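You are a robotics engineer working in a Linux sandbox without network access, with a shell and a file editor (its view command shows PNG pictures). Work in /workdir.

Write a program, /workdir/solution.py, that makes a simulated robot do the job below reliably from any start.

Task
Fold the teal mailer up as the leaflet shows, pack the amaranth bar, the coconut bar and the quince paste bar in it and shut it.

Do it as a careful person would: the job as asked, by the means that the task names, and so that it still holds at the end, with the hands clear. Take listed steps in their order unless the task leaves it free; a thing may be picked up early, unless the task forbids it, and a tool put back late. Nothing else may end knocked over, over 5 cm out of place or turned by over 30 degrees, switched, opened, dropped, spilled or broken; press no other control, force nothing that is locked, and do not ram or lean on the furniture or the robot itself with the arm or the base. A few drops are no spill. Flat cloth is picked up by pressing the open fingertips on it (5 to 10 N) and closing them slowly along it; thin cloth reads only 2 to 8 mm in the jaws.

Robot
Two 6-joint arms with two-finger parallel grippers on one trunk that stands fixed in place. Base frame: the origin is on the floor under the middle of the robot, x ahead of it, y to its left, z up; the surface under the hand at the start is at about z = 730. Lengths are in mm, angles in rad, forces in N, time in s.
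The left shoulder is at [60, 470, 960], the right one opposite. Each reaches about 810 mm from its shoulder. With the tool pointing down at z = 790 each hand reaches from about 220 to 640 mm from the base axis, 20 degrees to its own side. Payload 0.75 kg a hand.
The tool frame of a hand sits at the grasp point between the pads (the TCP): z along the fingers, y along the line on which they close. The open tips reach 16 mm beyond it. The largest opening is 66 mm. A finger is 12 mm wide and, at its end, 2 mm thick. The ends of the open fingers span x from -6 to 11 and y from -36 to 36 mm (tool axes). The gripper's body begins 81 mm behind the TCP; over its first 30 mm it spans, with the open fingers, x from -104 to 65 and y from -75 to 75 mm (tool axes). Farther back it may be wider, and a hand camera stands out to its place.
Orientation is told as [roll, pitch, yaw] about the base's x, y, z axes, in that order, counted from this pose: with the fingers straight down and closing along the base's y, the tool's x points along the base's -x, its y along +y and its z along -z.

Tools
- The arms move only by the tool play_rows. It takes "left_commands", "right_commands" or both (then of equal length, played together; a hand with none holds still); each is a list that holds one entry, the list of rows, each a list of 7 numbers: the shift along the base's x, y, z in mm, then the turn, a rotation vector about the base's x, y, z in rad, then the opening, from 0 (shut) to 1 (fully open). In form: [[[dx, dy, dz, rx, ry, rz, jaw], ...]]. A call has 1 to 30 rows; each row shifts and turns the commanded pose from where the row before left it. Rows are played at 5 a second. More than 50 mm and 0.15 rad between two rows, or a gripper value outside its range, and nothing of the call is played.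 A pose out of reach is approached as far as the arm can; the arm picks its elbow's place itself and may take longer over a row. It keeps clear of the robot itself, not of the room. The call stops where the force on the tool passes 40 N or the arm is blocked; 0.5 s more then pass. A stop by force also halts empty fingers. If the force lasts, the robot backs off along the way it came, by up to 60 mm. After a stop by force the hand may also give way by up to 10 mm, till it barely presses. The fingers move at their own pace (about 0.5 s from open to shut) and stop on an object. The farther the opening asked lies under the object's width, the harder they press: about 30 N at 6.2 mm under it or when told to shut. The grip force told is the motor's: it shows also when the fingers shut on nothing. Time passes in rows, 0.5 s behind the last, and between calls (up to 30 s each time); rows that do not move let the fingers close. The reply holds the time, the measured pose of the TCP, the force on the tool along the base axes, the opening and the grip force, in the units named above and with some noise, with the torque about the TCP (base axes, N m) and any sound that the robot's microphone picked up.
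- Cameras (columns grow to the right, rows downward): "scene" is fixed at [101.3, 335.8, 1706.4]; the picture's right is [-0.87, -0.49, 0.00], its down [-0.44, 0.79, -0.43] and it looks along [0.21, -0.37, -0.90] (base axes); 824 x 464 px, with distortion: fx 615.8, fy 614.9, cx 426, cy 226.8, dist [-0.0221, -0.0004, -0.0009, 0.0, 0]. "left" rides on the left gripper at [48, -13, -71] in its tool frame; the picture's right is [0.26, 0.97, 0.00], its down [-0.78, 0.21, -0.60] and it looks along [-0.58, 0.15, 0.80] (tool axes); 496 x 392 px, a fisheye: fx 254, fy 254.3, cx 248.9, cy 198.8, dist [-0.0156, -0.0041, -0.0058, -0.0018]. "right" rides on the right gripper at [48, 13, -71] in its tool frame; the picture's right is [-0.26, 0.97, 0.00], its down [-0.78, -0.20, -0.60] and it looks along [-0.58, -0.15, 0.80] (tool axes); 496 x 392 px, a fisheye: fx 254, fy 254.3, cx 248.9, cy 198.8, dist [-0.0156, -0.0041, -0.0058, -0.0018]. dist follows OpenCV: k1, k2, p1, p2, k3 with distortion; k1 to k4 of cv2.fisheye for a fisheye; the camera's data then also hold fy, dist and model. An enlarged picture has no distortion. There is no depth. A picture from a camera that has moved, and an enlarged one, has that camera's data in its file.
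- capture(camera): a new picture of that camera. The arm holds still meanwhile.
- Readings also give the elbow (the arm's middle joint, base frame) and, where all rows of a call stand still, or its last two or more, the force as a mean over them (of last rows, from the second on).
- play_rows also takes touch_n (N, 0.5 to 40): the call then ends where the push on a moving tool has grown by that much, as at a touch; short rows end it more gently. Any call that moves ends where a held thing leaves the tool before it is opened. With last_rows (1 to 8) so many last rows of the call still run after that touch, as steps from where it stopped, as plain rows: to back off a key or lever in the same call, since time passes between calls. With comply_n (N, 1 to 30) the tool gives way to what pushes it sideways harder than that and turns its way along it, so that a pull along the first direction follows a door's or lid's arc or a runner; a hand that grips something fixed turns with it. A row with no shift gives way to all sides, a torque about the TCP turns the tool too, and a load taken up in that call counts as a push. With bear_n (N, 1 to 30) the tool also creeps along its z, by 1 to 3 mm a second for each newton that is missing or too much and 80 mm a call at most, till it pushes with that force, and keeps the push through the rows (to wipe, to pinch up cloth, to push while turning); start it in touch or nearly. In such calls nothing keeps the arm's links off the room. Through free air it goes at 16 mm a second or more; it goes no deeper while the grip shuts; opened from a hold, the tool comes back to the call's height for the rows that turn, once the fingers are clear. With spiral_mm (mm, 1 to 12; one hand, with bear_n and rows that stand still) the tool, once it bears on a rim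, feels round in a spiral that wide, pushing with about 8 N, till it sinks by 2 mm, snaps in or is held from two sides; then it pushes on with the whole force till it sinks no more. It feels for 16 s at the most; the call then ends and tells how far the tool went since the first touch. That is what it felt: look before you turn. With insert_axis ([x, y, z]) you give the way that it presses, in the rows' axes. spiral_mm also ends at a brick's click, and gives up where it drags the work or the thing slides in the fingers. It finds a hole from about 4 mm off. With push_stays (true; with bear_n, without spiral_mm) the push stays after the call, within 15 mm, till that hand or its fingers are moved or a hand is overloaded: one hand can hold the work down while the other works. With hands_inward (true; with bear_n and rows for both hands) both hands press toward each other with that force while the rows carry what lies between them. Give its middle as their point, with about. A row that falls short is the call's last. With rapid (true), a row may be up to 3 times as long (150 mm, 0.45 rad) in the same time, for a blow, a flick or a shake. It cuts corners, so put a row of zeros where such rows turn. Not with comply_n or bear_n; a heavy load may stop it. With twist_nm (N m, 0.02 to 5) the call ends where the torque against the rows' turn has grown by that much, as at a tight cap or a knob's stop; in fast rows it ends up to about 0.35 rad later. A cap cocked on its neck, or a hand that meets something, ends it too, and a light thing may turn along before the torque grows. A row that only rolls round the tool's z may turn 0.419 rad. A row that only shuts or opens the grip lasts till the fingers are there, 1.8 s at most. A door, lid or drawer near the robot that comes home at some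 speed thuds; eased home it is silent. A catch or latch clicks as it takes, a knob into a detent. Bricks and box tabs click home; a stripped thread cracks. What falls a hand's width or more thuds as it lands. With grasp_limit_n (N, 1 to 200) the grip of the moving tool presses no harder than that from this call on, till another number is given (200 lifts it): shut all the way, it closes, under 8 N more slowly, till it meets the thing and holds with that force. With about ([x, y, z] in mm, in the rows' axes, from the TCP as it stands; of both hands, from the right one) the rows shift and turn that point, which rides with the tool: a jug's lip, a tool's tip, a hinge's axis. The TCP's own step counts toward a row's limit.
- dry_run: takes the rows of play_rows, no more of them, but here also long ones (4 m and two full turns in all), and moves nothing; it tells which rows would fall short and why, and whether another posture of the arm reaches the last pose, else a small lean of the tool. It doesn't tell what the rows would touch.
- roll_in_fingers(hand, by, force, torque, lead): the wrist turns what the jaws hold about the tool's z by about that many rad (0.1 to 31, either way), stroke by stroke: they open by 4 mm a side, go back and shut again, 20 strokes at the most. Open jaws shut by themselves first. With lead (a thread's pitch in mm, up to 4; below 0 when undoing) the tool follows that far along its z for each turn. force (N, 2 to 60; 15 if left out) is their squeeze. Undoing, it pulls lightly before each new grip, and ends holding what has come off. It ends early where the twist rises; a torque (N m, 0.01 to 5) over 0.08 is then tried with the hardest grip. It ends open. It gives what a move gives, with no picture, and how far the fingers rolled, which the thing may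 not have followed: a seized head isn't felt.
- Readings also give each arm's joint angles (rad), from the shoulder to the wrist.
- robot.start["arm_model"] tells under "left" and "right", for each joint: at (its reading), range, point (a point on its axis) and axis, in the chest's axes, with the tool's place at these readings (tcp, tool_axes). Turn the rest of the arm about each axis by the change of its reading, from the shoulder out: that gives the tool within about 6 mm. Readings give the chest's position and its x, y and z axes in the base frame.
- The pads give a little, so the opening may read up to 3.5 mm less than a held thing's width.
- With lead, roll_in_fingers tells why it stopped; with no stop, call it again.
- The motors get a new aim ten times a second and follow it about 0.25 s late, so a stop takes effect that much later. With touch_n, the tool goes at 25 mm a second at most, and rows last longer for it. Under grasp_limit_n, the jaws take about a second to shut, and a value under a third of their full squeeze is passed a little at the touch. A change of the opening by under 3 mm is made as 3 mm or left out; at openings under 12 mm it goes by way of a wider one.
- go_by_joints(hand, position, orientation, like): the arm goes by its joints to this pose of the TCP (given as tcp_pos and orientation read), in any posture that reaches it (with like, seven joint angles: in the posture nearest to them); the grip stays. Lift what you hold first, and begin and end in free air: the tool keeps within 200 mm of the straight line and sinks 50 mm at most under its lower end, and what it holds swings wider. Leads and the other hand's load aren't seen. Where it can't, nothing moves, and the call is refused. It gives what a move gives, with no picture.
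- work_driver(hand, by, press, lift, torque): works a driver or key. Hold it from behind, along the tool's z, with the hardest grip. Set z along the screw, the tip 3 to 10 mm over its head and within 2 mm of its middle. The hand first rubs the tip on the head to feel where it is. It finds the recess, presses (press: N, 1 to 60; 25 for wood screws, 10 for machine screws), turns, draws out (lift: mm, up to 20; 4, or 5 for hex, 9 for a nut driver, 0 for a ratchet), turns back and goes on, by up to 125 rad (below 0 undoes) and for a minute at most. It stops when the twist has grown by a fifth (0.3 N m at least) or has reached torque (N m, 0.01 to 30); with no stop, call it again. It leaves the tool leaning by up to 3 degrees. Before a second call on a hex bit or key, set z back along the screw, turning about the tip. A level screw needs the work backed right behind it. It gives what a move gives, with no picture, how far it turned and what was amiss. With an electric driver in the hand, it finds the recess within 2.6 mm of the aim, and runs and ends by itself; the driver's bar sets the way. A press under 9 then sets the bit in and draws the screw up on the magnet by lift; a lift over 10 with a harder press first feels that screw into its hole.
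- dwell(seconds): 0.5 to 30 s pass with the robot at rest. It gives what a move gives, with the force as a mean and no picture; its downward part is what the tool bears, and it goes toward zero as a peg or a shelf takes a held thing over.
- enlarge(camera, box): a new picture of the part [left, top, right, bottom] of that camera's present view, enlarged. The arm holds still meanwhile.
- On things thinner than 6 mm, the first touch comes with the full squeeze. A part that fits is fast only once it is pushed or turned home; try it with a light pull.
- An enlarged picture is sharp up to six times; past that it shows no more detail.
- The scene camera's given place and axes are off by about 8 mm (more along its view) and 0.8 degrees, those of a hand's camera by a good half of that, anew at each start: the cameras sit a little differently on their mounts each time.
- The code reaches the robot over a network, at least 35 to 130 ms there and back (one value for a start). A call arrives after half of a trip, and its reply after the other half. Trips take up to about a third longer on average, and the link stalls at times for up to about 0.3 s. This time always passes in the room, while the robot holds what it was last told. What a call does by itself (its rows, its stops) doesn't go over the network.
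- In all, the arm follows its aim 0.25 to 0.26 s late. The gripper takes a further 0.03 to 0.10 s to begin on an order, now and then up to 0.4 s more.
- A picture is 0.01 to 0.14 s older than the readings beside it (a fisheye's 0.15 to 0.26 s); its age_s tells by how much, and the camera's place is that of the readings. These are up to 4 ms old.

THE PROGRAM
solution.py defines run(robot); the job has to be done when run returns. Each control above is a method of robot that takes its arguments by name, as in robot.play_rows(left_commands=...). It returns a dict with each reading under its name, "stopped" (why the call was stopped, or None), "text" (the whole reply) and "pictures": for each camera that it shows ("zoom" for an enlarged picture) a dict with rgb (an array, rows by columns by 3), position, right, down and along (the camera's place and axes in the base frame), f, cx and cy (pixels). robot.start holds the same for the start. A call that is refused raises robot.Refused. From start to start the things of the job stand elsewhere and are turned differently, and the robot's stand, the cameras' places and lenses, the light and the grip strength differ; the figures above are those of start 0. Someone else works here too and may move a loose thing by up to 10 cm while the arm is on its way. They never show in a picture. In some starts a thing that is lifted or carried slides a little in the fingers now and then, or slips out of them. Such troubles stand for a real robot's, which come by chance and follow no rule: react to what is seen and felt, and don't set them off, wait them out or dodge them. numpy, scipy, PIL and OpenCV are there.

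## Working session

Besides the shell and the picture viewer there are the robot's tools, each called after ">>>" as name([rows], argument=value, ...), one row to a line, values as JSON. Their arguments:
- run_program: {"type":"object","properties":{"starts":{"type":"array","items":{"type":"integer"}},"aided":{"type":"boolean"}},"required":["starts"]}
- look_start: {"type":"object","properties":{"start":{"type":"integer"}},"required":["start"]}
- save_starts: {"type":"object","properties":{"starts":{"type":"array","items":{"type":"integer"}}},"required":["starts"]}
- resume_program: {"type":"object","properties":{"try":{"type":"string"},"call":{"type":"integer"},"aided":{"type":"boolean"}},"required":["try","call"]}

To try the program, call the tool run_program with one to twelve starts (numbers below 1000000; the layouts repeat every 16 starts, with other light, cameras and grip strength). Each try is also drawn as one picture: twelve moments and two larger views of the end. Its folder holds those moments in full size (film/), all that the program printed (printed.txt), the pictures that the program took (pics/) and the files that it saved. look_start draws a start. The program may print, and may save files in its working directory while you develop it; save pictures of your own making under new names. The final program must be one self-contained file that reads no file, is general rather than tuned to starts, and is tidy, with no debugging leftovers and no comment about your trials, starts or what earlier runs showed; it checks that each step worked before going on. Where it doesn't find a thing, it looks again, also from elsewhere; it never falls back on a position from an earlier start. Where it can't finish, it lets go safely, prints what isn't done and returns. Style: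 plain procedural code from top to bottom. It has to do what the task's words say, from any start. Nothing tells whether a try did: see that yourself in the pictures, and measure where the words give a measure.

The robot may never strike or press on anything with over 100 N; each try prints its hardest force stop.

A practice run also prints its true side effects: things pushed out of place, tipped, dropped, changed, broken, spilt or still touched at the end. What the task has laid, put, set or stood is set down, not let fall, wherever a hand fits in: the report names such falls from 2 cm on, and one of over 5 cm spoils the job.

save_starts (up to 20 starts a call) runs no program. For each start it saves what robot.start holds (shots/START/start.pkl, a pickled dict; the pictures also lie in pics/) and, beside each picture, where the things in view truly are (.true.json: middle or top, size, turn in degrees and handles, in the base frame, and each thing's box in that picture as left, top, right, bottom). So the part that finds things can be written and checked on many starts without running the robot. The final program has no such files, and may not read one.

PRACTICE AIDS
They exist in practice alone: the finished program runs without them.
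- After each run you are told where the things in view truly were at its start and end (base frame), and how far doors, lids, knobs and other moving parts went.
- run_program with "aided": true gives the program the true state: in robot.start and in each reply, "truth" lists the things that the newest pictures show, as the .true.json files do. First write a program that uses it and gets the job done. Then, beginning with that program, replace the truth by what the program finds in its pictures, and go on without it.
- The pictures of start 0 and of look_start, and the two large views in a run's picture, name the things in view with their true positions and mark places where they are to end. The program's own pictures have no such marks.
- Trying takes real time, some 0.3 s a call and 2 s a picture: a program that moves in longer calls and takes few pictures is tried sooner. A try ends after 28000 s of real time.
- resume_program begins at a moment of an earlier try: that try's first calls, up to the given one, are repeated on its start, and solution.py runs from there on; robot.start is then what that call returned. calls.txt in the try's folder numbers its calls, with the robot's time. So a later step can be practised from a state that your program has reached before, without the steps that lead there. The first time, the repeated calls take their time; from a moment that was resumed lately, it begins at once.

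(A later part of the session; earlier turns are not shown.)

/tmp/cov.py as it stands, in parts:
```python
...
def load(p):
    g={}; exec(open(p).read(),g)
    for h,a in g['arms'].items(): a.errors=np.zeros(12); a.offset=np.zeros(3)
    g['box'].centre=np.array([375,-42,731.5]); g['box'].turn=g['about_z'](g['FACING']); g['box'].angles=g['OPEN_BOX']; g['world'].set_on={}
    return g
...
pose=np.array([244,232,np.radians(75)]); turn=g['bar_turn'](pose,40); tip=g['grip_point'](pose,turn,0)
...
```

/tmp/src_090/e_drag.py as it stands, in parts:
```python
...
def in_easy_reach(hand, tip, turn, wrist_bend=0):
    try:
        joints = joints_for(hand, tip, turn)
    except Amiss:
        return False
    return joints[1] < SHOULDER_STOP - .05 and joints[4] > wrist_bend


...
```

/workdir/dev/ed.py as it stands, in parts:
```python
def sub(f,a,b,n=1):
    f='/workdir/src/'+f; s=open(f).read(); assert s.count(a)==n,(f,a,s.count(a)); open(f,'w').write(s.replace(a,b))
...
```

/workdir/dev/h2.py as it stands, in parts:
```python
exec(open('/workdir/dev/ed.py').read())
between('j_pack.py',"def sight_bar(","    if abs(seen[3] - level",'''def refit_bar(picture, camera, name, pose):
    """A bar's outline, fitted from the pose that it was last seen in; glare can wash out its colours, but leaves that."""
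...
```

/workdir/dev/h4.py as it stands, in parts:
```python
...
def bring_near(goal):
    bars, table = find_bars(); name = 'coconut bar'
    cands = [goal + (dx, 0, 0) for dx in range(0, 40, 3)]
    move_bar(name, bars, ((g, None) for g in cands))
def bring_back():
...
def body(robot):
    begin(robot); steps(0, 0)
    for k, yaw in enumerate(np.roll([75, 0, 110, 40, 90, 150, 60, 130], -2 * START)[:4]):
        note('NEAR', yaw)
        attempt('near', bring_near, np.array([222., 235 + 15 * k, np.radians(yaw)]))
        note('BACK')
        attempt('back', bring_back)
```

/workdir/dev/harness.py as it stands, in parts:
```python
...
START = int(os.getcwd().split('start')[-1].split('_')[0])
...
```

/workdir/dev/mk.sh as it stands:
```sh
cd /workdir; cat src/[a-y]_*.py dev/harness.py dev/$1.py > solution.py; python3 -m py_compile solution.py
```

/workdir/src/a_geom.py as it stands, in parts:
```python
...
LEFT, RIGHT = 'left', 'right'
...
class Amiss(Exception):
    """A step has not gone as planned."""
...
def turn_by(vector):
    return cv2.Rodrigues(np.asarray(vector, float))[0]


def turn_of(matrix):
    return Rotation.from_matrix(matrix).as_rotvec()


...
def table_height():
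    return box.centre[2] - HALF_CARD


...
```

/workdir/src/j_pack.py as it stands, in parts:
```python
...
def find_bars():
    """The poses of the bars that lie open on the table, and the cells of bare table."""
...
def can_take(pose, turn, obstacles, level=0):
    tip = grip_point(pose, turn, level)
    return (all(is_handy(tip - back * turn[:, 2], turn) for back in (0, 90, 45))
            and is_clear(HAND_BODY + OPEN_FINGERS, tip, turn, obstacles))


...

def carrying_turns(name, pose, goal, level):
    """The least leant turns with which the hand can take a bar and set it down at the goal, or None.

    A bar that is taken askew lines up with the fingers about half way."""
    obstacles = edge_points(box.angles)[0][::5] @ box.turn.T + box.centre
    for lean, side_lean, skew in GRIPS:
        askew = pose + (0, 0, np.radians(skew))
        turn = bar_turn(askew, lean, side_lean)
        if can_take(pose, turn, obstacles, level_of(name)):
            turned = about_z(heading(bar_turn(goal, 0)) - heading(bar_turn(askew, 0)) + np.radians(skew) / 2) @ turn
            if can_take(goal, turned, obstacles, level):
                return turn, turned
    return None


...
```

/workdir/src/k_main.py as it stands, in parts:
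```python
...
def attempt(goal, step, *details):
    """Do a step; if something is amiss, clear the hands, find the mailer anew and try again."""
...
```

```bash
cd /workdir; python3 - <<'EOF'
s=open('/workdir/dev/h4.py').read()
s=s.replace("np.array([222., 235 + 15 * k, np.radians(yaw)])","np.array([232., {214: 225, 215: 165, 216: 150, 217: 70}[START], np.radians(yaw)])")
s=s.replace("        attempt('near', bring_near,","        if not attempt('near', bring_near,").replace("np.radians(yaw)]))\n","np.radians(yaw)])): return attempt('let go', clear_hands)\n")
s=s.replace("attempt('back', bring_back)","if not attempt('back', bring_back): return attempt('let go', clear_hands)")
s=s.replace("    bars, table = find_bars(); name = 'coconut bar'\n    note","    bars, table = find_bars(); name = 'coconut bar'\n    if name not in bars: raise Amiss('not seen')\n    note")
open('/workdir/dev/h4.py','w').write(s)
EOF
sh dev/mk.sh h4; sed -n 1,128p src/i_bars.py
```

```text
# ---------------------------------------------------------------- finding the bars

BAR_HEIGHT = 16.
# From where the left camera looks over the table: x, y, the hand's lean and the side to which it leans.
OUTLOOKS = [(440, 130, 0, 90), (440, 220, 0, 90), (520, 150, 25, 130),
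            (320, 170, 0, 130), (450, 30, 22, 120), (300, 40, 0, 150)]
# Each bar's length and width, the grip that it bears, the range of its wrapper's hues and the hue of its ends.
BARS = {'amaranth bar': SimpleNamespace(size=np.array([90., 36]), grip=8, hues=(.55, 9), end_hue=.9),
        'coconut bar': SimpleNamespace(size=np.array([90., 32]), grip=8, hues=(-9, -.15), end_hue=-.45),
        'quince paste bar': SimpleNamespace(size=np.array([80., 36]), grip=4.5, hues=(-.2, 9), end_hue=.35)}


def level_of(name):
    """How many bars lie under this one."""
    return 1 + level_of(world.set_on[name]) if name in world.set_on else 0


def rectangle(pose, size):
    return pose[:2] + np.array([(-.5, -.5), (.5, -.5), (.5, .5), (-.5, .5)]) * size @ about_z(pose[2])[:2, :2].T


def cells_under(polygons):
    cells = np.zeros(GRID.shape[:2], np.uint8)
    for polygon in polygons:
        cv2.fillPoly(cells, [np.round((polygon - GRID[0, 0])[:, ::-1] / GRID_STEP).astype(np.int32)], 1)
    return cells > 0


def bar_cells(name, pose, margin):
    return cells_under([rectangle(pose, BARS[name].size + margin)])


def footprint(size, yaw):
    """A rectangle's share of each cell, on a small grid round its middle."""
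    cells = (np.stack(np.indices((41, 41)), -1) - 20) * GRID_STEP @ about_z(yaw)[:2, :2]
    return np.clip((np.divide(size, 2) - np.abs(cells)) / GRID_STEP + .5, 0, 1).prod(2).astype(np.float32)


def frame(outer, inner, yaw):
    """Weights that take the mean over a rectangle without its middle."""
    weights = footprint(outer, yaw) - footprint(inner, yaw)
    return weights / weights.sum()


def summed(image, pattern):
    return cv2.filter2D(image.astype(np.float32), -1, pattern, borderType=cv2.BORDER_CONSTANT)


def fit_bar(picture, camera, colour, size, start):
    """Refine a bar's x, y, yaw and height over the table; gives them and the share of its outline that fits."""
    rim = np.array([(u, v, 0, 0, np.sign(v), 0) for v in (-.5, .5) for u in np.linspace(-.42, .42, 10)]
                   + [(u, v, 0, np.sign(u), 0, 0) for u in (-.5, .5) for v in np.linspace(-.35, .35, 6)])
    rim[:, :2] *= size

    def outline(x):
        points, out = rim[:, :3] @ about_z(x[2]).T + [x[0], x[1], table_height() + x[3]], rim[:, 3:] @ about_z(x[2]).T
        points[:, 2] += BAR_HEIGHT * (((camera[0] - points) * out).sum(1) < 0)
        pixels = project(picture, points, camera)
        tangent = project(picture, points + np.cross(UP, out), camera) - pixels
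        return pixels, np.column_stack([-tangent[:, 1], tangent[:, 0]]) / np.linalg.norm(tangent, axis=1)[:, None]

    def misses(x):
        return ((outline(x)[0] - targets) * outward).sum(1)[found] / scale

    distance = np.linalg.norm([*start[:2], table_height() + start[3]] - camera[0])
    scale, pose = picture['f'] / distance, start
    for reach in (10, 5, 2.5):
        pixels, outward = outline(pose)
        ways = find_edges(colour, pixels, outward, np.full(len(rim), max(reach * scale, 2.5)))
        targets = pixels + outward * np.nan_to_num(ways)[:, None]
        found = ~np.isnan(ways) & (sample(picture['free'], (targets + 2 * outward)[None])[0] > distance)
        pose = least_squares(lambda x: np.r_[misses(x), (x - start) / [20, 20, .2, 3]], pose,
                             loss='cauchy', x_scale=[1, 1, .02, 2]).x
    return pose, (np.abs(misses(pose)) < .8 + 1 / scale).sum() / len(rim)


def laid_out(image, picture, camera, height):
    return from_above(np.where(picture['free'] < 9999, np.nan, image).astype(np.float32), picture, camera, height)


def bare_table(picture, camera):
    """Per cell: 1 where the picture shows the bare table or the mailer, 0 where something else, nan where nothing."""
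    channels = np.array(picture['channels'])
    bright = np.log(channels.mean(0) + 30)
    even = cv2.morphologyEx(bright, cv2.MORPH_GRADIENT, np.ones((3, 3))) < .13
    grey = np.ptp(channels, axis=0) < .14 * (channels.max(0) + 25)
    return laid_out((even & grey) | (picture['teal'][1] > .2), picture, camera, table_height())


def hue_of(picture):
    _, green, blue = picture['channels']
    return (green - blue) / picture['warm'][0].clip(1)


def bar_colour(picture, name):
    """Per pixel: the amount and the share of warm colour, where it has one of this bar's hues."""
    hue, (low, high) = hue_of(picture), BARS[name].hues
    return [image * ((hue > low) & (hue < high)) for image in picture['warm']]


def bar_in(picture, camera, name, expected):
    """A bar's x, y, yaw and height in a picture, and a mark for them: about 1.3 for a clear view, 0 if it is not seen.

    It is sought on the `expected` number of bars, on one and on none."""
    bar, colour = BARS[name], bar_colour(picture, name)
    cluttered = np.nan_to_num(1 - bare_table(picture, camera), nan=.4)
    yaws, found = np.radians(np.arange(0, 180, 10)), [(None, 0)]
    for level in {expected, 1, 0}:
        height = table_height() + (level + .7) * BAR_HEIGHT
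        amount, share, yellow = (np.nan_to_num(laid_out(image, picture, camera, height))
                                 for image in (*colour, hue_of(picture) * colour[0]))
        scores = [summed(share.clip(0, .4), frame((86, 35), (62, 19), yaw) - frame((112, 57), (96, 43), yaw))
                  - .2 * summed(cluttered, frame((135, 85), (115, 65), yaw)) for yaw in yaws]
        best = np.max(scores, 0) * (np.linalg.norm(GRID - camera[0][:2], axis=2) < 380)
        for cell in map(tuple, np.argwhere((best > .08) & (best == cv2.dilate(best, np.ones((13, 13), np.uint8))))):
            yaw = yaws[np.argmax([score[cell] for score in scores])]
            ends, label = frame((80, 22), (56, 22), yaw), frame((36, 12), (0, 0), yaw)
            end_hue = summed(yellow, ends)[cell] / max(summed(amount, ends)[cell], 1)
            if (bar is min(BARS.values(), key=lambda bar: abs(bar.end_hue - end_hue))
                    and summed(share, label)[cell] < .8 * summed(share, ends)[cell]):
                start = np.array([*GRID[cell], yaw, level * BAR_HEIGHT])
                pose, fitting = fit_bar(picture, camera, colour, bar.size, start)
                if abs(pose[3] - level * BAR_HEIGHT) < 20:
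                    found.append((pose, fitting + best[cell] - .1 * (level != expected)))
    pose, mark = max(found, key=lambda pair: pair[1])
    return pose, mark * (mark > .8)
```

>>> run_program(starts=[214,215,216,217], aided=true)

```text
start 214: the program ran to its end; ended at 320 s after 225 calls; force stops 0; side effects: none; picture: runs/093_start214/film.png
truly, at the start (base frame, mm): teal mailer middle [335.0, -59.0, 731.0], turned -71.0 degrees; amaranth bar middle [461.0, 186.0, 738.0], turned 88.0 degrees; teal mailer inside top [339.0, -57.0, 733.0], turned -71.0 degrees; coconut bar middle [308.0, 216.0, 738.0], turned -100.0 degrees; quince paste bar middle [589.0, 168.0, 738.0], turned 136.0 degrees; teal mailer right back ear middle [444.0, -130.0, 731.0], turned to 0.0 degrees (shut 90.0, open 0.0); teal mailer back wall middle [412.0, -32.0, 731.0], turned to -0.0 degrees (shut 90.0, open 0.0); teal mailer right outer wall middle [372.0, -166.0, 731.0], turned to -0.0 degrees (shut 90.0, open 0.0); teal mailer right wall top middle [383.0, -197.0, 731.0], turned to -0.0 degrees (shut 90.0, open 0.0); teal mailer right lid wing middle [518.0, -95.0, 731.0], turned to 0.0 degrees (shut 90.0, open 0.0); teal mailer lid middle [487.0, -7.0, 731.0], turned to -0.0 degrees (shut 90.0, open 0.0); teal mailer right inner wall middle [393.0, -227.0, 731.0], turned to -0.0 degrees (shut 90.0, open 0.0); teal mailer right front ear middle [293.0, -181.0, 731.0], turned to -0.0 degrees (shut 90.0, open 0.0); teal mailer left inner wall middle [278.0, 109.0, 731.0], turned to -0.0 degrees (shut 90.0, open 0.0); teal mailer front wall middle [259.0, -85.0, 731.0], turned to 0.0 degrees (shut 90.0, open 0.0); teal mailer left back ear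 middle [377.0, 64.0, 731.0], turned to 0.0 degrees (shut 90.0, open 0.0)
truly, at the end (base frame, mm): teal mailer middle [335.0, -59.0, 731.0], turned -71.0 degrees; amaranth bar middle [461.0, 186.0, 738.0], turned 88.0 degrees; teal mailer inside top [339.0, -57.0, 733.0], turned -71.0 degrees; coconut bar middle [315.0, 223.0, 738.0], turned 1.0 degrees; quince paste bar middle [589.0, 168.0, 738.0], turned 136.0 degrees; teal mailer left inner wall middle [278.0, 109.0, 731.0], turned to -0.0 degrees (shut 90.0, open 0.0); teal mailer left wall top middle [288.0, 79.0, 731.0], turned to -0.0 degrees (shut 90.0, open 0.0); teal mailer left back ear middle [377.0, 64.0, 731.0], turned to 0.0 degrees (shut 90.0, open 0.0); teal mailer left outer wall middle [299.0, 48.0, 731.0], turned to -0.0 degrees (shut 90.0, open 0.0); teal mailer left lid wing middle [457.0, 82.0, 731.0], turned to 0.0 degrees (shut 90.0, open 0.0); folded t-shirt middle [383.0, -385.0, 761.0], turned -89.0 degrees; folded t-shirt middle [375.0, -393.0, 740.0], turned -91.0 degrees; teal mailer left front ear middle [227.0, 12.0, 731.0], turned to -0.0 degrees (shut 90.0, open 0.0); teal mailer right inner wall middle [393.0, -227.0, 731.0], turned to -0.0 degrees (shut 90.0, open 0.0); teal mailer right wall top middle [383.0, -197.0, 731.0], turned to -0.0 degrees (shut 90.0, open 0.0); teal mailer back wall middle [412.0, -32.0, 731.0], turned to -0.0 degrees (shut 90.0, open 0.0)
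truly, parts that move: teal mailer right back ear turns from 90 (shut) to 0 (open) degrees: 0 at the start, 0 to 0 on the way, 0 at the end; teal mailer back wall turns from 90 (shut) to 0 (open) degrees: -0 at the start, -0 to -0 on the way, -0 at the end; teal mailer right outer wall turns from 90 (shut) to 0 (open) degrees: -0 at the start, -0 to -0 on the way, -0 at the end; teal mailer right wall top turns from 90 (shut) to 0 (open) degrees: -0 at the start, -0 to -0 on the way, -0 at the end; teal mailer right lid wing turns from 90 (shut) to 0 (open) degrees: 0 at the start, 0 to 0 on the way, 0 at the end; teal mailer lid turns from 90 (shut) to 0 (open) degrees: -0 at the start, -0 to -0 on the way, -0 at the end; teal mailer right inner wall turns from 90 (shut) to 0 (open) degrees: -0 at the start, -0 to -0 on the way, -0 at the end; teal mailer right front ear turns from 90 (shut) to 0 (open) degrees: -0 at the start, -0 to -0 on the way, -0 at the end
back: a move was cut short (stopped in row 3 (left hand): the held thing left the tool; the commanded pose is now the measured one)

start 215: the program ran to its end; ended at 429 s after 289 calls; force stops 0; side effects: none; picture: runs/093_start215/film.png
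truly, at the start (base frame, mm): teal mailer middle [331.0, -114.0, 731.0], turned -60.0 degrees; amaranth bar middle [432.0, 159.0, 738.0], turned -179.0 degrees; teal mailer inside top [334.0, -112.0, 733.0], turned -60.0 degrees; coconut bar middle [312.0, 124.0, 738.0], turned -46.0 degrees; quince paste bar middle [577.0, 141.0, 738.0], turned -154.0 degrees; teal mailer back wall middle [401.0, -73.0, 731.0], turned to -0.0 degrees (shut 90.0, open 0.0); teal mailer right back ear middle [451.0, -163.0, 731.0], turned to 0.0 degrees (shut 90.0, open 0.0); teal mailer right outer wall middle [388.0, -212.0, 731.0], turned to -0.0 degrees (shut 90.0, open 0.0); teal mailer right wall top middle [404.0, -240.0, 731.0], turned to -0.0 degrees (shut 90.0, open 0.0); teal mailer front wall middle [261.0, -155.0, 731.0], turned to 0.0 degrees (shut 90.0, open 0.0); teal mailer right front ear middle [313.0, -243.0, 731.0], turned to -0.0 degrees (shut 90.0, open 0.0); teal mailer right lid wing middle [517.0, -114.0, 731.0], turned to 0.0 degrees (shut 90.0, open 0.0); teal mailer lid middle [470.0, -34.0, 731.0], turned to -0.0 degrees (shut 90.0, open 0.0); teal mailer right inner wall middle [420.0, -268.0, 731.0], turned to -0.0 degrees (shut 90.0, open 0.0); teal mailer left back ear middle [348.0, 14.0, 731.0], turned to 0.0 degrees (shut 90.0, open 0.0); teal mailer left outer wall middle [274.0, -16.0, 731.0], turned to -0.0 degrees (shut 90.0, open 0.0)
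truly, at the end (base frame, mm): teal mailer middle [331.0, -114.0, 731.0], turned -60.0 degrees; amaranth bar middle [432.0, 159.0, 738.0], turned -179.0 degrees; teal mailer inside top [334.0, -112.0, 733.0], turned -60.0 degrees; coconut bar middle [323.0, 151.0, 738.0], turned -1.0 degrees; quince paste bar middle [577.0, 141.0, 738.0], turned -154.0 degrees; teal mailer left back ear middle [348.0, 14.0, 731.0], turned to 0.0 degrees (shut 90.0, open 0.0); teal mailer left lid wing middle [423.0, 47.0, 731.0], turned to 0.0 degrees (shut 90.0, open 0.0); teal mailer left inner wall middle [241.0, 40.0, 731.0], turned to -0.0 degrees (shut 90.0, open 0.0); teal mailer left wall top middle [258.0, 12.0, 731.0], turned to -0.0 degrees (shut 90.0, open 0.0); teal mailer left outer wall middle [274.0, -16.0, 731.0], turned to -0.0 degrees (shut 90.0, open 0.0); folded t-shirt middle [383.0, -435.0, 761.0], turned -89.0 degrees; teal mailer lid middle [470.0, -34.0, 731.0], turned to -0.0 degrees (shut 90.0, open 0.0); teal mailer back wall middle [401.0, -73.0, 731.0], turned to -0.0 degrees (shut 90.0, open 0.0); teal mailer right front ear middle [313.0, -243.0, 731.0], turned to -0.0 degrees (shut 90.0, open 0.0); teal mailer left front ear middle [211.0, -66.0, 731.0], turned to -0.0 degrees (shut 90.0, open 0.0); teal mailer right inner wall middle [420.0, -268.0, 731.0], turned to -0.0 degrees (shut 90.0, open 0.0)
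truly, parts that move: teal mailer back wall turns from 90 (shut) to 0 (open) degrees: -0 at the start, -0 to -0 on the way, -0 at the end; teal mailer right back ear turns from 90 (shut) to 0 (open) degrees: 0 at the start, 0 to 0 on the way, 0 at the end; teal mailer right outer wall turns from 90 (shut) to 0 (open) degrees: -0 at the start, -0 to -0 on the way, -0 at the end; teal mailer right wall top turns from 90 (shut) to 0 (open) degrees: -0 at the start, -0 to -0 on the way, -0 at the end; teal mailer front wall turns from 90 (shut) to 0 (open) degrees: 0 at the start, 0 to 0 on the way, 0 at the end; teal mailer right front ear turns from 90 (shut) to 0 (open) degrees: -0 at the start, -0 to -0 on the way, -0 at the end; teal mailer right lid wing turns from 90 (shut) to 0 (open) degrees: 0 at the start, 0 to 0 on the way, 0 at the end; teal mailer lid turns from 90 (shut) to 0 (open) degrees: -0 at the start, -0 to -0 on the way, -0 at the end
back: a move was cut short (out of reach)
back: a move was cut short (out of reach)
near: a move was cut short (stopped in row 1 (left hand): the held thing left the tool; the commanded pose is now the measured one)

start 216: the program ran to its end; ended at 374 s after 253 calls; force stops 0; side effects: none; picture: runs/093_start216/film.png
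truly, at the start (base frame, mm): teal mailer middle [353.0, -95.0, 731.0], turned -106.0 degrees; amaranth bar middle [435.0, 161.0, 738.0], turned -10.0 degrees; teal mailer inside top [357.0, -96.0, 733.0], turned -106.0 degrees; coconut bar middle [302.0, 189.0, 738.0], turned 3.0 degrees; quince paste bar middle [572.0, 83.0, 738.0], turned -107.0 degrees; teal mailer left inner wall middle [401.0, 76.0, 731.0], turned to -0.0 degrees (shut 90.0, open 0.0); teal mailer left wall top middle [393.0, 45.0, 731.0], turned to -0.0 degrees (shut 90.0, open 0.0); teal mailer left outer wall middle [384.0, 14.0, 731.0], turned to -0.0 degrees (shut 90.0, open 0.0); teal mailer left front ear middle [304.0, 25.0, 731.0], turned to -0.0 degrees (shut 90.0, open 0.0); teal mailer front wall middle [276.0, -74.0, 731.0], turned to 0.0 degrees (shut 90.0, open 0.0); teal mailer right outer wall middle [323.0, -204.0, 731.0], turned to -0.0 degrees (shut 90.0, open 0.0); teal mailer back wall middle [432.0, -117.0, 731.0], turned to -0.0 degrees (shut 90.0, open 0.0); teal mailer right front ear middle [249.0, -173.0, 731.0], turned to -0.0 degrees (shut 90.0, open 0.0); teal mailer right wall top middle [314.0, -236.0, 731.0], turned to -0.0 degrees (shut 90.0, open 0.0); teal mailer right back ear middle [402.0, -215.0, 731.0], turned to 0.0 degrees (shut 90.0, open 0.0); teal mailer left back ear middle [458.0, -18.0, 731.0], turned to 0.0 degrees (shut 90.0, open 0.0)
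truly, at the end (base frame, mm): teal mailer middle [353.0, -95.0, 731.0], turned -106.0 degrees; amaranth bar middle [435.0, 161.0, 738.0], turned -10.0 degrees; teal mailer inside top [357.0, -96.0, 733.0], turned -106.0 degrees; coconut bar middle [317.0, 167.0, 738.0], turned 1.0 degrees; quince paste bar middle [572.0, 83.0, 738.0], turned -107.0 degrees; teal mailer left inner wall middle [401.0, 76.0, 731.0], turned to -0.0 degrees (shut 90.0, open 0.0); teal mailer left front ear middle [304.0, 25.0, 731.0], turned to -0.0 degrees (shut 90.0, open 0.0); teal mailer left wall top middle [393.0, 45.0, 731.0], turned to -0.0 degrees (shut 90.0, open 0.0); teal mailer left outer wall middle [384.0, 14.0, 731.0], turned to -0.0 degrees (shut 90.0, open 0.0); folded t-shirt middle [383.0, -435.0, 761.0], turned -89.0 degrees; teal mailer right inner wall middle [306.0, -267.0, 731.0], turned to -0.0 degrees (shut 90.0, open 0.0); teal mailer left back ear middle [458.0, -18.0, 731.0], turned to 0.0 degrees (shut 90.0, open 0.0); teal mailer right wall top middle [314.0, -236.0, 731.0], turned to -0.0 degrees (shut 90.0, open 0.0); teal mailer front wall middle [276.0, -74.0, 731.0], turned to 0.0 degrees (shut 90.0, open 0.0); teal mailer right back ear middle [402.0, -215.0, 731.0], turned to 0.0 degrees (shut 90.0, open 0.0); folded t-shirt middle [375.0, -443.0, 740.0], turned -91.0 degrees
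truly, parts that move: teal mailer left inner wall turns from 90 (shut) to 0 (open) degrees: -0 at the start, -0 to -0 on the way, -0 at the end; teal mailer left wall top turns from 90 (shut) to 0 (open) degrees: -0 at the start, -0 to -0 on the way, -0 at the end; teal mailer left outer wall turns from 90 (shut) to 0 (open) degrees: -0 at the start, -0 to -0 on the way, -0 at the end; teal mailer left front ear turns from 90 (shut) to 0 (open) degrees: -0 at the start, -0 to -0 on the way, -0 at the end; teal mailer front wall turns from 90 (shut) to 0 (open) degrees: 0 at the start, 0 to 0 on the way, 0 at the end; teal mailer right outer wall turns from 90 (shut) to 0 (open) degrees: -0 at the start, -0 to -0 on the way, -0 at the end; teal mailer back wall turns from 90 (shut) to 0 (open) degrees: -0 at the start, -0 to -0 on the way, -0 at the end; teal mailer right front ear turns from 90 (shut) to 0 (open) degrees: -0 at the start, -0 to -0 on the way, -0 at the end
near: a move was cut short (out of reach)
near: the coconut bar has been moved

start 217: the program ran to its end; ended at 217 s after 139 calls; force stops 0; side effects: gift cocada was dropped, not set down; coconut bar was let fall 63 cm into its place; picture: runs/093_start217/film.png
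truly, at the start (base frame, mm): teal mailer middle [394.0, -193.0, 731.0], turned -84.0 degrees; amaranth bar middle [535.0, 47.0, 738.0], turned 80.0 degrees; teal mailer inside top [398.0, -193.0, 733.0], turned -84.0 degrees; coconut bar middle [418.0, 49.0, 738.0], turned -9.0 degrees; quince paste bar middle [642.0, 87.0, 738.0], turned 117.0 degrees; teal mailer left inner wall middle [375.0, -16.0, 731.0], turned to -0.0 degrees (shut 90.0, open 0.0); teal mailer left wall top middle [378.0, -48.0, 731.0], turned to -0.0 degrees (shut 90.0, open 0.0); teal mailer left outer wall middle [382.0, -81.0, 731.0], turned to -0.0 degrees (shut 90.0, open 0.0); teal mailer right outer wall middle [406.0, -306.0, 731.0], turned to -0.0 degrees (shut 90.0, open 0.0); teal mailer right wall top middle [409.0, -338.0, 731.0], turned to -0.0 degrees (shut 90.0, open 0.0); teal mailer right front ear middle [325.0, -304.0, 731.0], turned to -0.0 degrees (shut 90.0, open 0.0); teal mailer left front ear middle [304.0, -100.0, 731.0], turned to -0.0 degrees (shut 90.0, open 0.0); teal mailer right back ear middle [484.0, -287.0, 731.0], turned to 0.0 degrees (shut 90.0, open 0.0); teal mailer right inner wall middle [413.0, -370.0, 731.0], turned to -0.0 degrees (shut 90.0, open 0.0); teal mailer front wall middle [314.0, -202.0, 731.0], turned to 0.0 degrees (shut 90.0, open 0.0); teal mailer back wall middle [474.0, -185.0, 731.0], turned to -0.0 degrees (shut 90.0, open 0.0)
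truly, at the end (base frame, mm): teal mailer middle [394.0, -193.0, 731.0], turned -84.0 degrees; amaranth bar middle [535.0, 47.0, 738.0], turned 80.0 degrees; teal mailer inside top [398.0, -193.0, 733.0], turned -84.0 degrees; coconut bar middle [170.0, 95.0, 62.0], turned -30.0 degrees; quince paste bar middle [642.0, 87.0, 738.0], turned 117.0 degrees; teal mailer right front ear middle [325.0, -304.0, 731.0], turned to -0.0 degrees (shut 90.0, open 0.0); teal mailer right outer wall middle [406.0, -306.0, 731.0], turned to -0.0 degrees (shut 90.0, open 0.0); teal mailer right wall top middle [409.0, -338.0, 731.0], turned to -0.0 degrees (shut 90.0, open 0.0); teal mailer right inner wall middle [413.0, -370.0, 731.0], turned to -0.0 degrees (shut 90.0, open 0.0); teal mailer front wall middle [314.0, -202.0, 731.0], turned to 0.0 degrees (shut 90.0, open 0.0); teal mailer right back ear middle [484.0, -287.0, 731.0], turned to 0.0 degrees (shut 90.0, open 0.0); folded t-shirt middle [433.0, -485.0, 761.0], turned -89.0 degrees; folded t-shirt middle [425.0, -493.0, 740.0], turned -91.0 degrees; teal mailer back wall middle [474.0, -185.0, 731.0], turned to -0.0 degrees (shut 90.0, open 0.0); teal mailer right lid wing middle [563.0, -269.0, 731.0], turned to 0.0 degrees (shut 90.0, open 0.0); teal mailer left front ear middle [304.0, -100.0, 731.0], turned to -0.0 degrees (shut 90.0, open 0.0)
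truly, parts that move: teal mailer left inner wall turns from 90 (shut) to 0 (open) degrees: -0 at the start, -0 to -0 on the way, -0 at the end; teal mailer left wall top turns from 90 (shut) to 0 (open) degrees: -0 at the start, -0 to -0 on the way, -0 at the end; teal mailer left outer wall turns from 90 (shut) to 0 (open) degrees: -0 at the start, -0 to -0 on the way, -0 at the end; teal mailer right outer wall turns from 90 (shut) to 0 (open) degrees: -0 at the start, -0 to -0 on the way, -0 at the end; teal mailer right wall top turns from 90 (shut) to 0 (open) degrees: -0 at the start, -0 to -0 on the way, -0 at the end; teal mailer right front ear turns from 90 (shut) to 0 (open) degrees: -0 at the start, -0 to -0 on the way, -0 at the end; teal mailer left front ear turns from 90 (shut) to 0 (open) degrees: -0 at the start, -0 to -0 on the way, -0 at the end; teal mailer right back ear turns from 90 (shut) to 0 (open) degrees: 0 at the start, 0 to 0 on the way, 0 at the end
back: not seen
back: not seen
back: not seen
back: not seen
back: not seen
```

```bash
cd /workdir; for s in 214 215 216 217; do echo "## $s"; sed -n '/^NEAR/,$p' runs/093_start$s/log.txt | grep -E "NEAR|BACK|turns|TEXT|AMISS|left true" | sed 's/  */ /g; s/\[ /[/g; s/ (3[0-9][0-9],-[0-9]*,-[0-9]*,t0)//; s/approached as far as the arm can: //; s/ tip .*//' | cut -c1-170 | head -42; done; grep -n "^GRID" src/*.py
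```

```text
## 214
NEAR 90
 turns [317. 212.] 80 -> [241. 225.] 90 wrist dir [28. -7. 96.] [28. -8. 96.]
[48 t=69] coc left true [237, 226, 738] -80 t0
BACK
 turns [246. 223.] 100 -> [320. 224.] 0 wrist dir [25. 4. 97.] [0. 26. 97.]
[70 t=100] coc left true [318, 225, 738] 0 t0
NEAR 150
 turns [325. 221.] 1 -> [232. 225.] 150 wrist dir [28. 0. 96.] [24. -14. 96.]
[91 t=133] coc left true [224, 230, 738] -30 t0
BACK
 turns [231. 226.] 150 -> [296. 228.] 90 wrist dir [24. -14. 96.] [0. -28. 96.]
[113 t=163] coc left true [291, 235, 738] -89 t0
NEAR 60
 turns [301. 232.] 91 -> [232. 225.] 60 wrist dir [23. 41. 88.] [41. 23. 88.]
[135 t=193] coc left true [228, 227, 738] -120 t0
BACK
 turns [232. 223.] 61 -> [296. 228.] 90 wrist dir [41. 24. 88.] [24. 41. 88.]
 TEXT 150 stopped in row 3 (left hand): the held thing left the tool; the commanded pose is now the measured one
[150 t=217] AMISS back | a move was cut short (stopped in row 3 (left hand): the held thing left the tool; the commanded pose is now the measured one) | at ['bring_back',
 turns [231. 226.] 62 -> [300. 228.] 90 wrist dir [40. 36. 84.] [13. 52. 84.]
[181 t=260] coc left true [297, 231, 738] -91 t0
NEAR 130
 turns [306. 228.] 89 -> [232. 225.] 130 wrist dir [24. -28. 93.] [37. -5. 93.]
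[203 t=290] coc left true [230, 225, 738] -50 t0
BACK
 turns [238. 222.] 130 -> [320. 220.] 0 wrist dir [24. -16. 96.] [28. 8. 96.]
[225 t=320] coc left true [315, 223, 738] 1 t0
## 215
NEAR 60
 turns [311. 124.] 135 -> [232. 165.] 60 wrist dir [-9. 43. 90.] [37. 24. 90.]
[45 t=66] coc left true [235, 164, 738] -122 t0
BACK
 turns [235. 163.] 58 -> [320. 164.] 0 wrist dir [35. 26. 90.] [-41. 16. 90.]
 TEXT 61 left hand out of reach, row 14 (row 14: the arm can't take that pose from this posture; short by 4.0 mm and 0.087 rad)
[61 t=92] AMISS back | a move was cut short (out of reach) | at ['bring_back', 'move_bar', 'move']
[71 t=106] coc left true [236, 162, 738] -122 t0
 turns [238. 160.] 58 -> [320. 160.] 0 wrist dir [35. 26. 90.] [-41. 16. 90.]
 TEXT 93 left hand out of reach, row 14 (row 14: the arm can't take that pose from this posture; short by 3.0 mm and 0.087 rad)
[93 t=141] AMISS back | a move was cut short (out of reach) | at ['bring_back', 'move_bar', 'move']
[103 t=155] coc left true [238, 159, 738] -122 t0
 turns [239. 157.] 59 -> [320. 156.] 0 wrist dir [35. 26. 90.] [-41. 16. 90.]
[131 t=198] coc left true [323, 151, 738] -1 t0
NEAR 130
 turns [322. 151.] 0 -> [232. 165.] 130 wrist dir [23. 22. 95.] [31. -7. 95.]
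[155 t=235] coc left true [233, 164, 738] -47 t0
BACK
 turns [232. 161.] 134 -> [320. 160.] 0 wrist dir [23. -15. 96.] [27. 3. 96.]
[176 t=264] coc left true [320, 157, 738] -4 t0
NEAR 75
 turns [318. 157.] -2 -> [244. 165.] 75 wrist dir [-17. 27. 95.] [27. 17. 95.]
 TEXT 190 stopped in row 1 (left hand): the held thing left the tool; the commanded pose is now the measured one
[190 t=288] AMISS near | a move was cut short (stopped in row 1 (left hand): the held thing left the tool; the commanded pose is now the measured one) | at ['bring_near',
 turns [317. 153.] 160 -> [244. 165.] 75 wrist dir [-8. 31. 95.] [27. 17. 95.]
[223 t=333] coc left true [248, 164, 738] -116 t0
BACK
 turns [248. 162.] 66 -> [320. 164.] 0 wrist dir [26. 18. 95.] [-28. 17. 95.]
[245 t=364] coc left true [321, 161, 738] -2 t0
NEAR 0
 turns [319. 159.] 0 -> [232. 165.] 0 wrist dir [28. 0. 96.] [28. 0. 96.]
[267 t=397] coc left true [234, 162, 738] -1 t0
BACK
 turns [233. 158.] 1 -> [320. 156.] 0 wrist dir [28. 1. 96.] [28. 0. 96.]
[289 t=429] coc left true [323, 151, 738] -1 t0
## 216
NEAR 75
 turns [305. 185.] 3 -> [241. 150.] 75 wrist dir [-38. 22. 90.] [29. 32. 90.]
 TEXT 41 left hand out of reach, row 4 (row 4: the arm can't take that pose from this posture; short by 4.0 mm and 0.105 rad)
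[41 t=63] AMISS near | a move was cut short (out of reach) | at ['bring_near', 'move_bar', 'move']
[51 t=76] coc left true [304, 188, 738] -4 t0
 turns [306. 183.] -4 -> [241. 150.] 75 wrist dir [-16. 28. 95.] [27. 17. 95.]
[81 t=119] coc left true [241, 157, 738] -113 t0
BACK
 turns [245. 155.] 67 -> [320. 164.] 0 wrist dir [24. -10. 97.] [0. 26. 97.]
[103 t=151] coc left true [315, 168, 738] 0 t0
NEAR 0
 turns [318. 163.] 0 -> [232. 150.] 0 wrist dir [28. 0. 96.] [28. 0. 96.]
[125 t=183] coc left true [231, 150, 738] 0 t0
BACK
 turns [232. 146.] 0 -> [320. 164.] 0 wrist dir [28. 0. 96.] [28. -0. 96.]
[147 t=214] coc left true [318, 167, 738] 0 t0
NEAR 110
 turns [320. 162.] 1 -> [235. 150.] 110 wrist dir [18. 27. 95.] [29. -15. 95.]
[171 t=250] coc left true [234, 152, 738] -65 t0
BACK
 turns [237. 149.] 115 -> [320. 164.] 0 wrist dir [29. -2. 96.] [14. 26. 96.]
[193 t=281] coc left true [322, 163, 738] -1 t0
NEAR 40
 turns [325. 159.] -1 -> [232. 150.] 40 wrist dir [-41. 0. 91.] [31. 26. 91.]
[201 t=299] AMISS near | the coconut bar has been moved | at ['bring_near', 'move_bar', 'take_bar']
 turns [280. 83.] -1 -> [232. 150.] 40 wrist dir [-27. 17. 95.] [32. 5. 95.]
[231 t=342] coc left true [231, 152, 738] -140 t0
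BACK
 turns [235. 149.] 40 -> [320. 164.] 0 wrist dir [31. 26. 91.] [-41. -0. 91.]
[253 t=374] coc left true [317, 167, 738] 1 t0
## 217
NEAR 110
 turns [426. 49.] 172 -> [235. 70.] 110 wrist dir [22. 24. 95.] [29. -15. 95.]
 TEXT 46 heard: thud
[48 t=70] coc left true [170, 95, 62] -30 t90
BACK
[60 t=92] AMISS back | not seen | at ['bring_back']
[79 t=122] AMISS back | not seen | at ['bring_back']
[98 t=153] AMISS back | not seen | at ['bring_back']
[117 t=183] AMISS back | not seen | at ['bring_back']
[136 t=212] AMISS back | not seen | at ['bring_back']
src/d_track.py:5:GRID_STEP = 4.
src/d_track.py:6:GRID = np.stack(np.meshgrid(np.arange(-100, 1000, GRID_STEP), np.arange(-800, 600, GRID_STEP), indexing='ij'), -1)
```

```bash
cd /workdir; python3 dev/final.py | tail -1; cat > /tmp/cov4.py <<'EOF'
exec(open('/tmp/cov.py').read().split("D=[")[0])
g=new; np.set_printoptions(precision=2,suppress=True)
g['box'].angles={}; g['box'].centre=np.array([331,-114,731.5])
for run,a,b in (('215',(235,163,58),(320,164,0)),('216',(305,185,3),(241,150,75)),('216',(235,149,40),(320,164,0))):
    d=pickle.load(open(f'/workdir/runs/093_start{run}/s1.pkl','rb')); vars(g['arms']['left']).update(d['arms']['left'])
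    a,b=(np.array([p[0],p[1],np.radians(p[2])]) for p in (a,b)); t0,t1=g['carrying_turns']('coconut bar',a,b,0); print(-t0[:,2],-t1[:,2])
    p0,p1=g['grip_point'](a,t0,0),g['grip_point'](b,t1,0); tw=g['turn_of'](t1@t0.T)
    print(g['joints_for']('left',p0,t0)[3:],g['joints_for']('left',p1,t1)[3:])
    for f in np.linspace(0,1,6): print('  ',g['joints_for']('left',p0+(p1-p0)*f+32*g['UP'],g['turn_by'](tw*f)@t0)[3:])
EOF
python3 /tmp/cov4.py
```

```text
2209 lines; >120: 0 >130: []
[0.35 0.26 0.9 ] [-0.41  0.16  0.9 ]
[ 0.65  0.7  -1.88] [-1.27  0.24  2.18]
   [ 0.59  0.77 -1.8 ]
   [ 0.77  0.58 -1.6 ]
   [ 0.95  0.37 -1.38]
   [ 1.03  0.15 -1.02]
   [-0.72  0.06  1.18]
   [-0.99  0.29  1.89]
[-0.38  0.22  0.9 ] [0.29 0.32 0.9 ]
[-1.69  0.19  2.47] [ 0.79  0.67 -1.78]
   [-1.13  0.21  1.9 ]
   [-0.15  0.04  0.55]
   [ 1.17  0.2  -1.14]
   [ 1.04  0.38 -1.36]
   [ 0.87  0.56 -1.53]
   [ 0.71  0.73 -1.68]
[0.31 0.26 0.91] [-0.41  0.    0.91]
[ 0.69  0.7  -2.2 ] [-0.89  0.48  1.82]
   [ 0.63  0.77 -2.12]
   [ 0.81  0.54 -1.85]
   [ 0.93  0.31 -1.5 ]
   [ 0.18  0.11 -0.24]
   [-0.85  0.28  1.29]
   [-0.77  0.54  1.68]
```

```bash
cd /workdir; python3 - <<'EOF'
exec(open('/workdir/dev/ed.py').read())
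sub('j_pack.py',"""def carrying_turns(name, pose, goal, level):""","""def can_carry(pose, turn, goal, turned):
    \"\"\"Whether the wrist stays bent all the way from one bar's place to another.\"\"\"
    ways = np.linspace([*pose[:2], table_height() + 35, 0, 0, 0],
                       [*goal[:2], table_height() + 35, *turn_of(turned @ turn.T)], 9)
    return all(in_easy_reach(LEFT, way[:3], turn_by(way[3:]) @ turn, .15) for way in ways)


def carrying_turns(name, pose, goal, level):""")
sub('j_pack.py',"if can_take(goal, turned, obstacles, level):","if can_take(goal, turned, obstacles, level) and can_carry(pose, turn, goal, turned):")
EOF
python3 dev/final.py | tail -3; grep -h -A12 "^STEP 1 " runs/08[0-2]*/log.txt | grep -E "gripped| down" | head -8 | cut -c1-150; cat > /tmp/cov5.py <<'EOF'
exec(open('/tmp/cov.py').read().split("D=[")[0])
import re
np.set_printoptions(precision=2,suppress=True); seen=set(); n=0
for f in sorted(glob.glob('/workdir/runs/0[78]*/log.txt')+glob.glob('/workdir/runs/090*/log.txt')):
    L=open(f).read()
    for m in re.finditer(r'saw (\w+) \[ *([-\d.]+) +([-\d.]+) +[-\d.]+\] (-?\d+)[^\n]*\n(?:[^\n]*\n){1,4}?[^\n]*gripped[^\n]*\n[^\n]*down true \[(\d+), (-?\d+), (\d+)\] (-?\d+)',L):
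        a=np.array([float(m[2]),float(m[3]),np.radians(float(m[4]))]); b=np.array([float(m[5]),float(m[6]),np.radians(float(m[8]))])
        if b[1]<20 and abs(b[0]-375)<25: continue
        k=tuple(np.round(np.r_[a[:2],b[:2]]/12))
        if k in seen: continue
        seen.add(k); n+=1; R=[]
        for g in (old,new):
            g['box'].angles={}; g['box'].centre=np.array([331,-214,731.5]); t=g['carrying_turns']('coconut bar',a,b,0); R.append(None if t is None else -t[0][:,2])
        if R[0] is None or R[1] is None or np.abs(R[0]-R[1]).max()>.01: print(f[14:26],a,b,R)
print(n)
EOF
python3 /tmp/cov5.py
```

```text
unused in crease_tuck {'angle'}
attrs never read: set()
2216 lines; >120: 0 >130: []
[38 t=62]   qui gripped true [557, 104, 738] -37 t0 tip [556. 105. 732.] w 30.5 g 3.5 (412,-172,-144,t0) 
[43 t=68]   qui down true [498, 154, 739] 0 t1 tip [497. 154. 733.] w 30.5 g 3.7 (412,-172,-144,t0) 
[60 t=94]   ama gripped true [415, 88, 738] -7 t0 tip [416.  88. 735.] w 34.2 g 5.5 (412,-172,-144,t0) 
[65 t=101]   ama down true [579, 129, 738] -90 t1 tip [579. 127. 735.] w 34.2 g 5.3 (412,-172,-144,t0) 
[56 t=89]   coc gripped true [301, 151, 738] 9 t0 tip [305. 151. 736.] w 33.2 g 8.0 (337,-115,-56,t0) 
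[61 t=97]   coc down true [603, 144, 753] -96 t0 tip [607. 142. 749.] w 33.2 g 9.0 (337,-115,-56,t0) 
[38 t=58]   coc gripped true [371, 143, 738] 134 t0 tip [372. 143. 733.] w 31.6 g 6.9 (349,-111,-68,t0) 
[43 t=64]   coc down true [320, 210, 739] -180 t0 tip [321. 210. 734.] w 31.6 g 6.9 (349,-111,-68,t0) 
118
```

```bash
cd /workdir; sh dev/mk.sh g6
```

```text
(no output)
```

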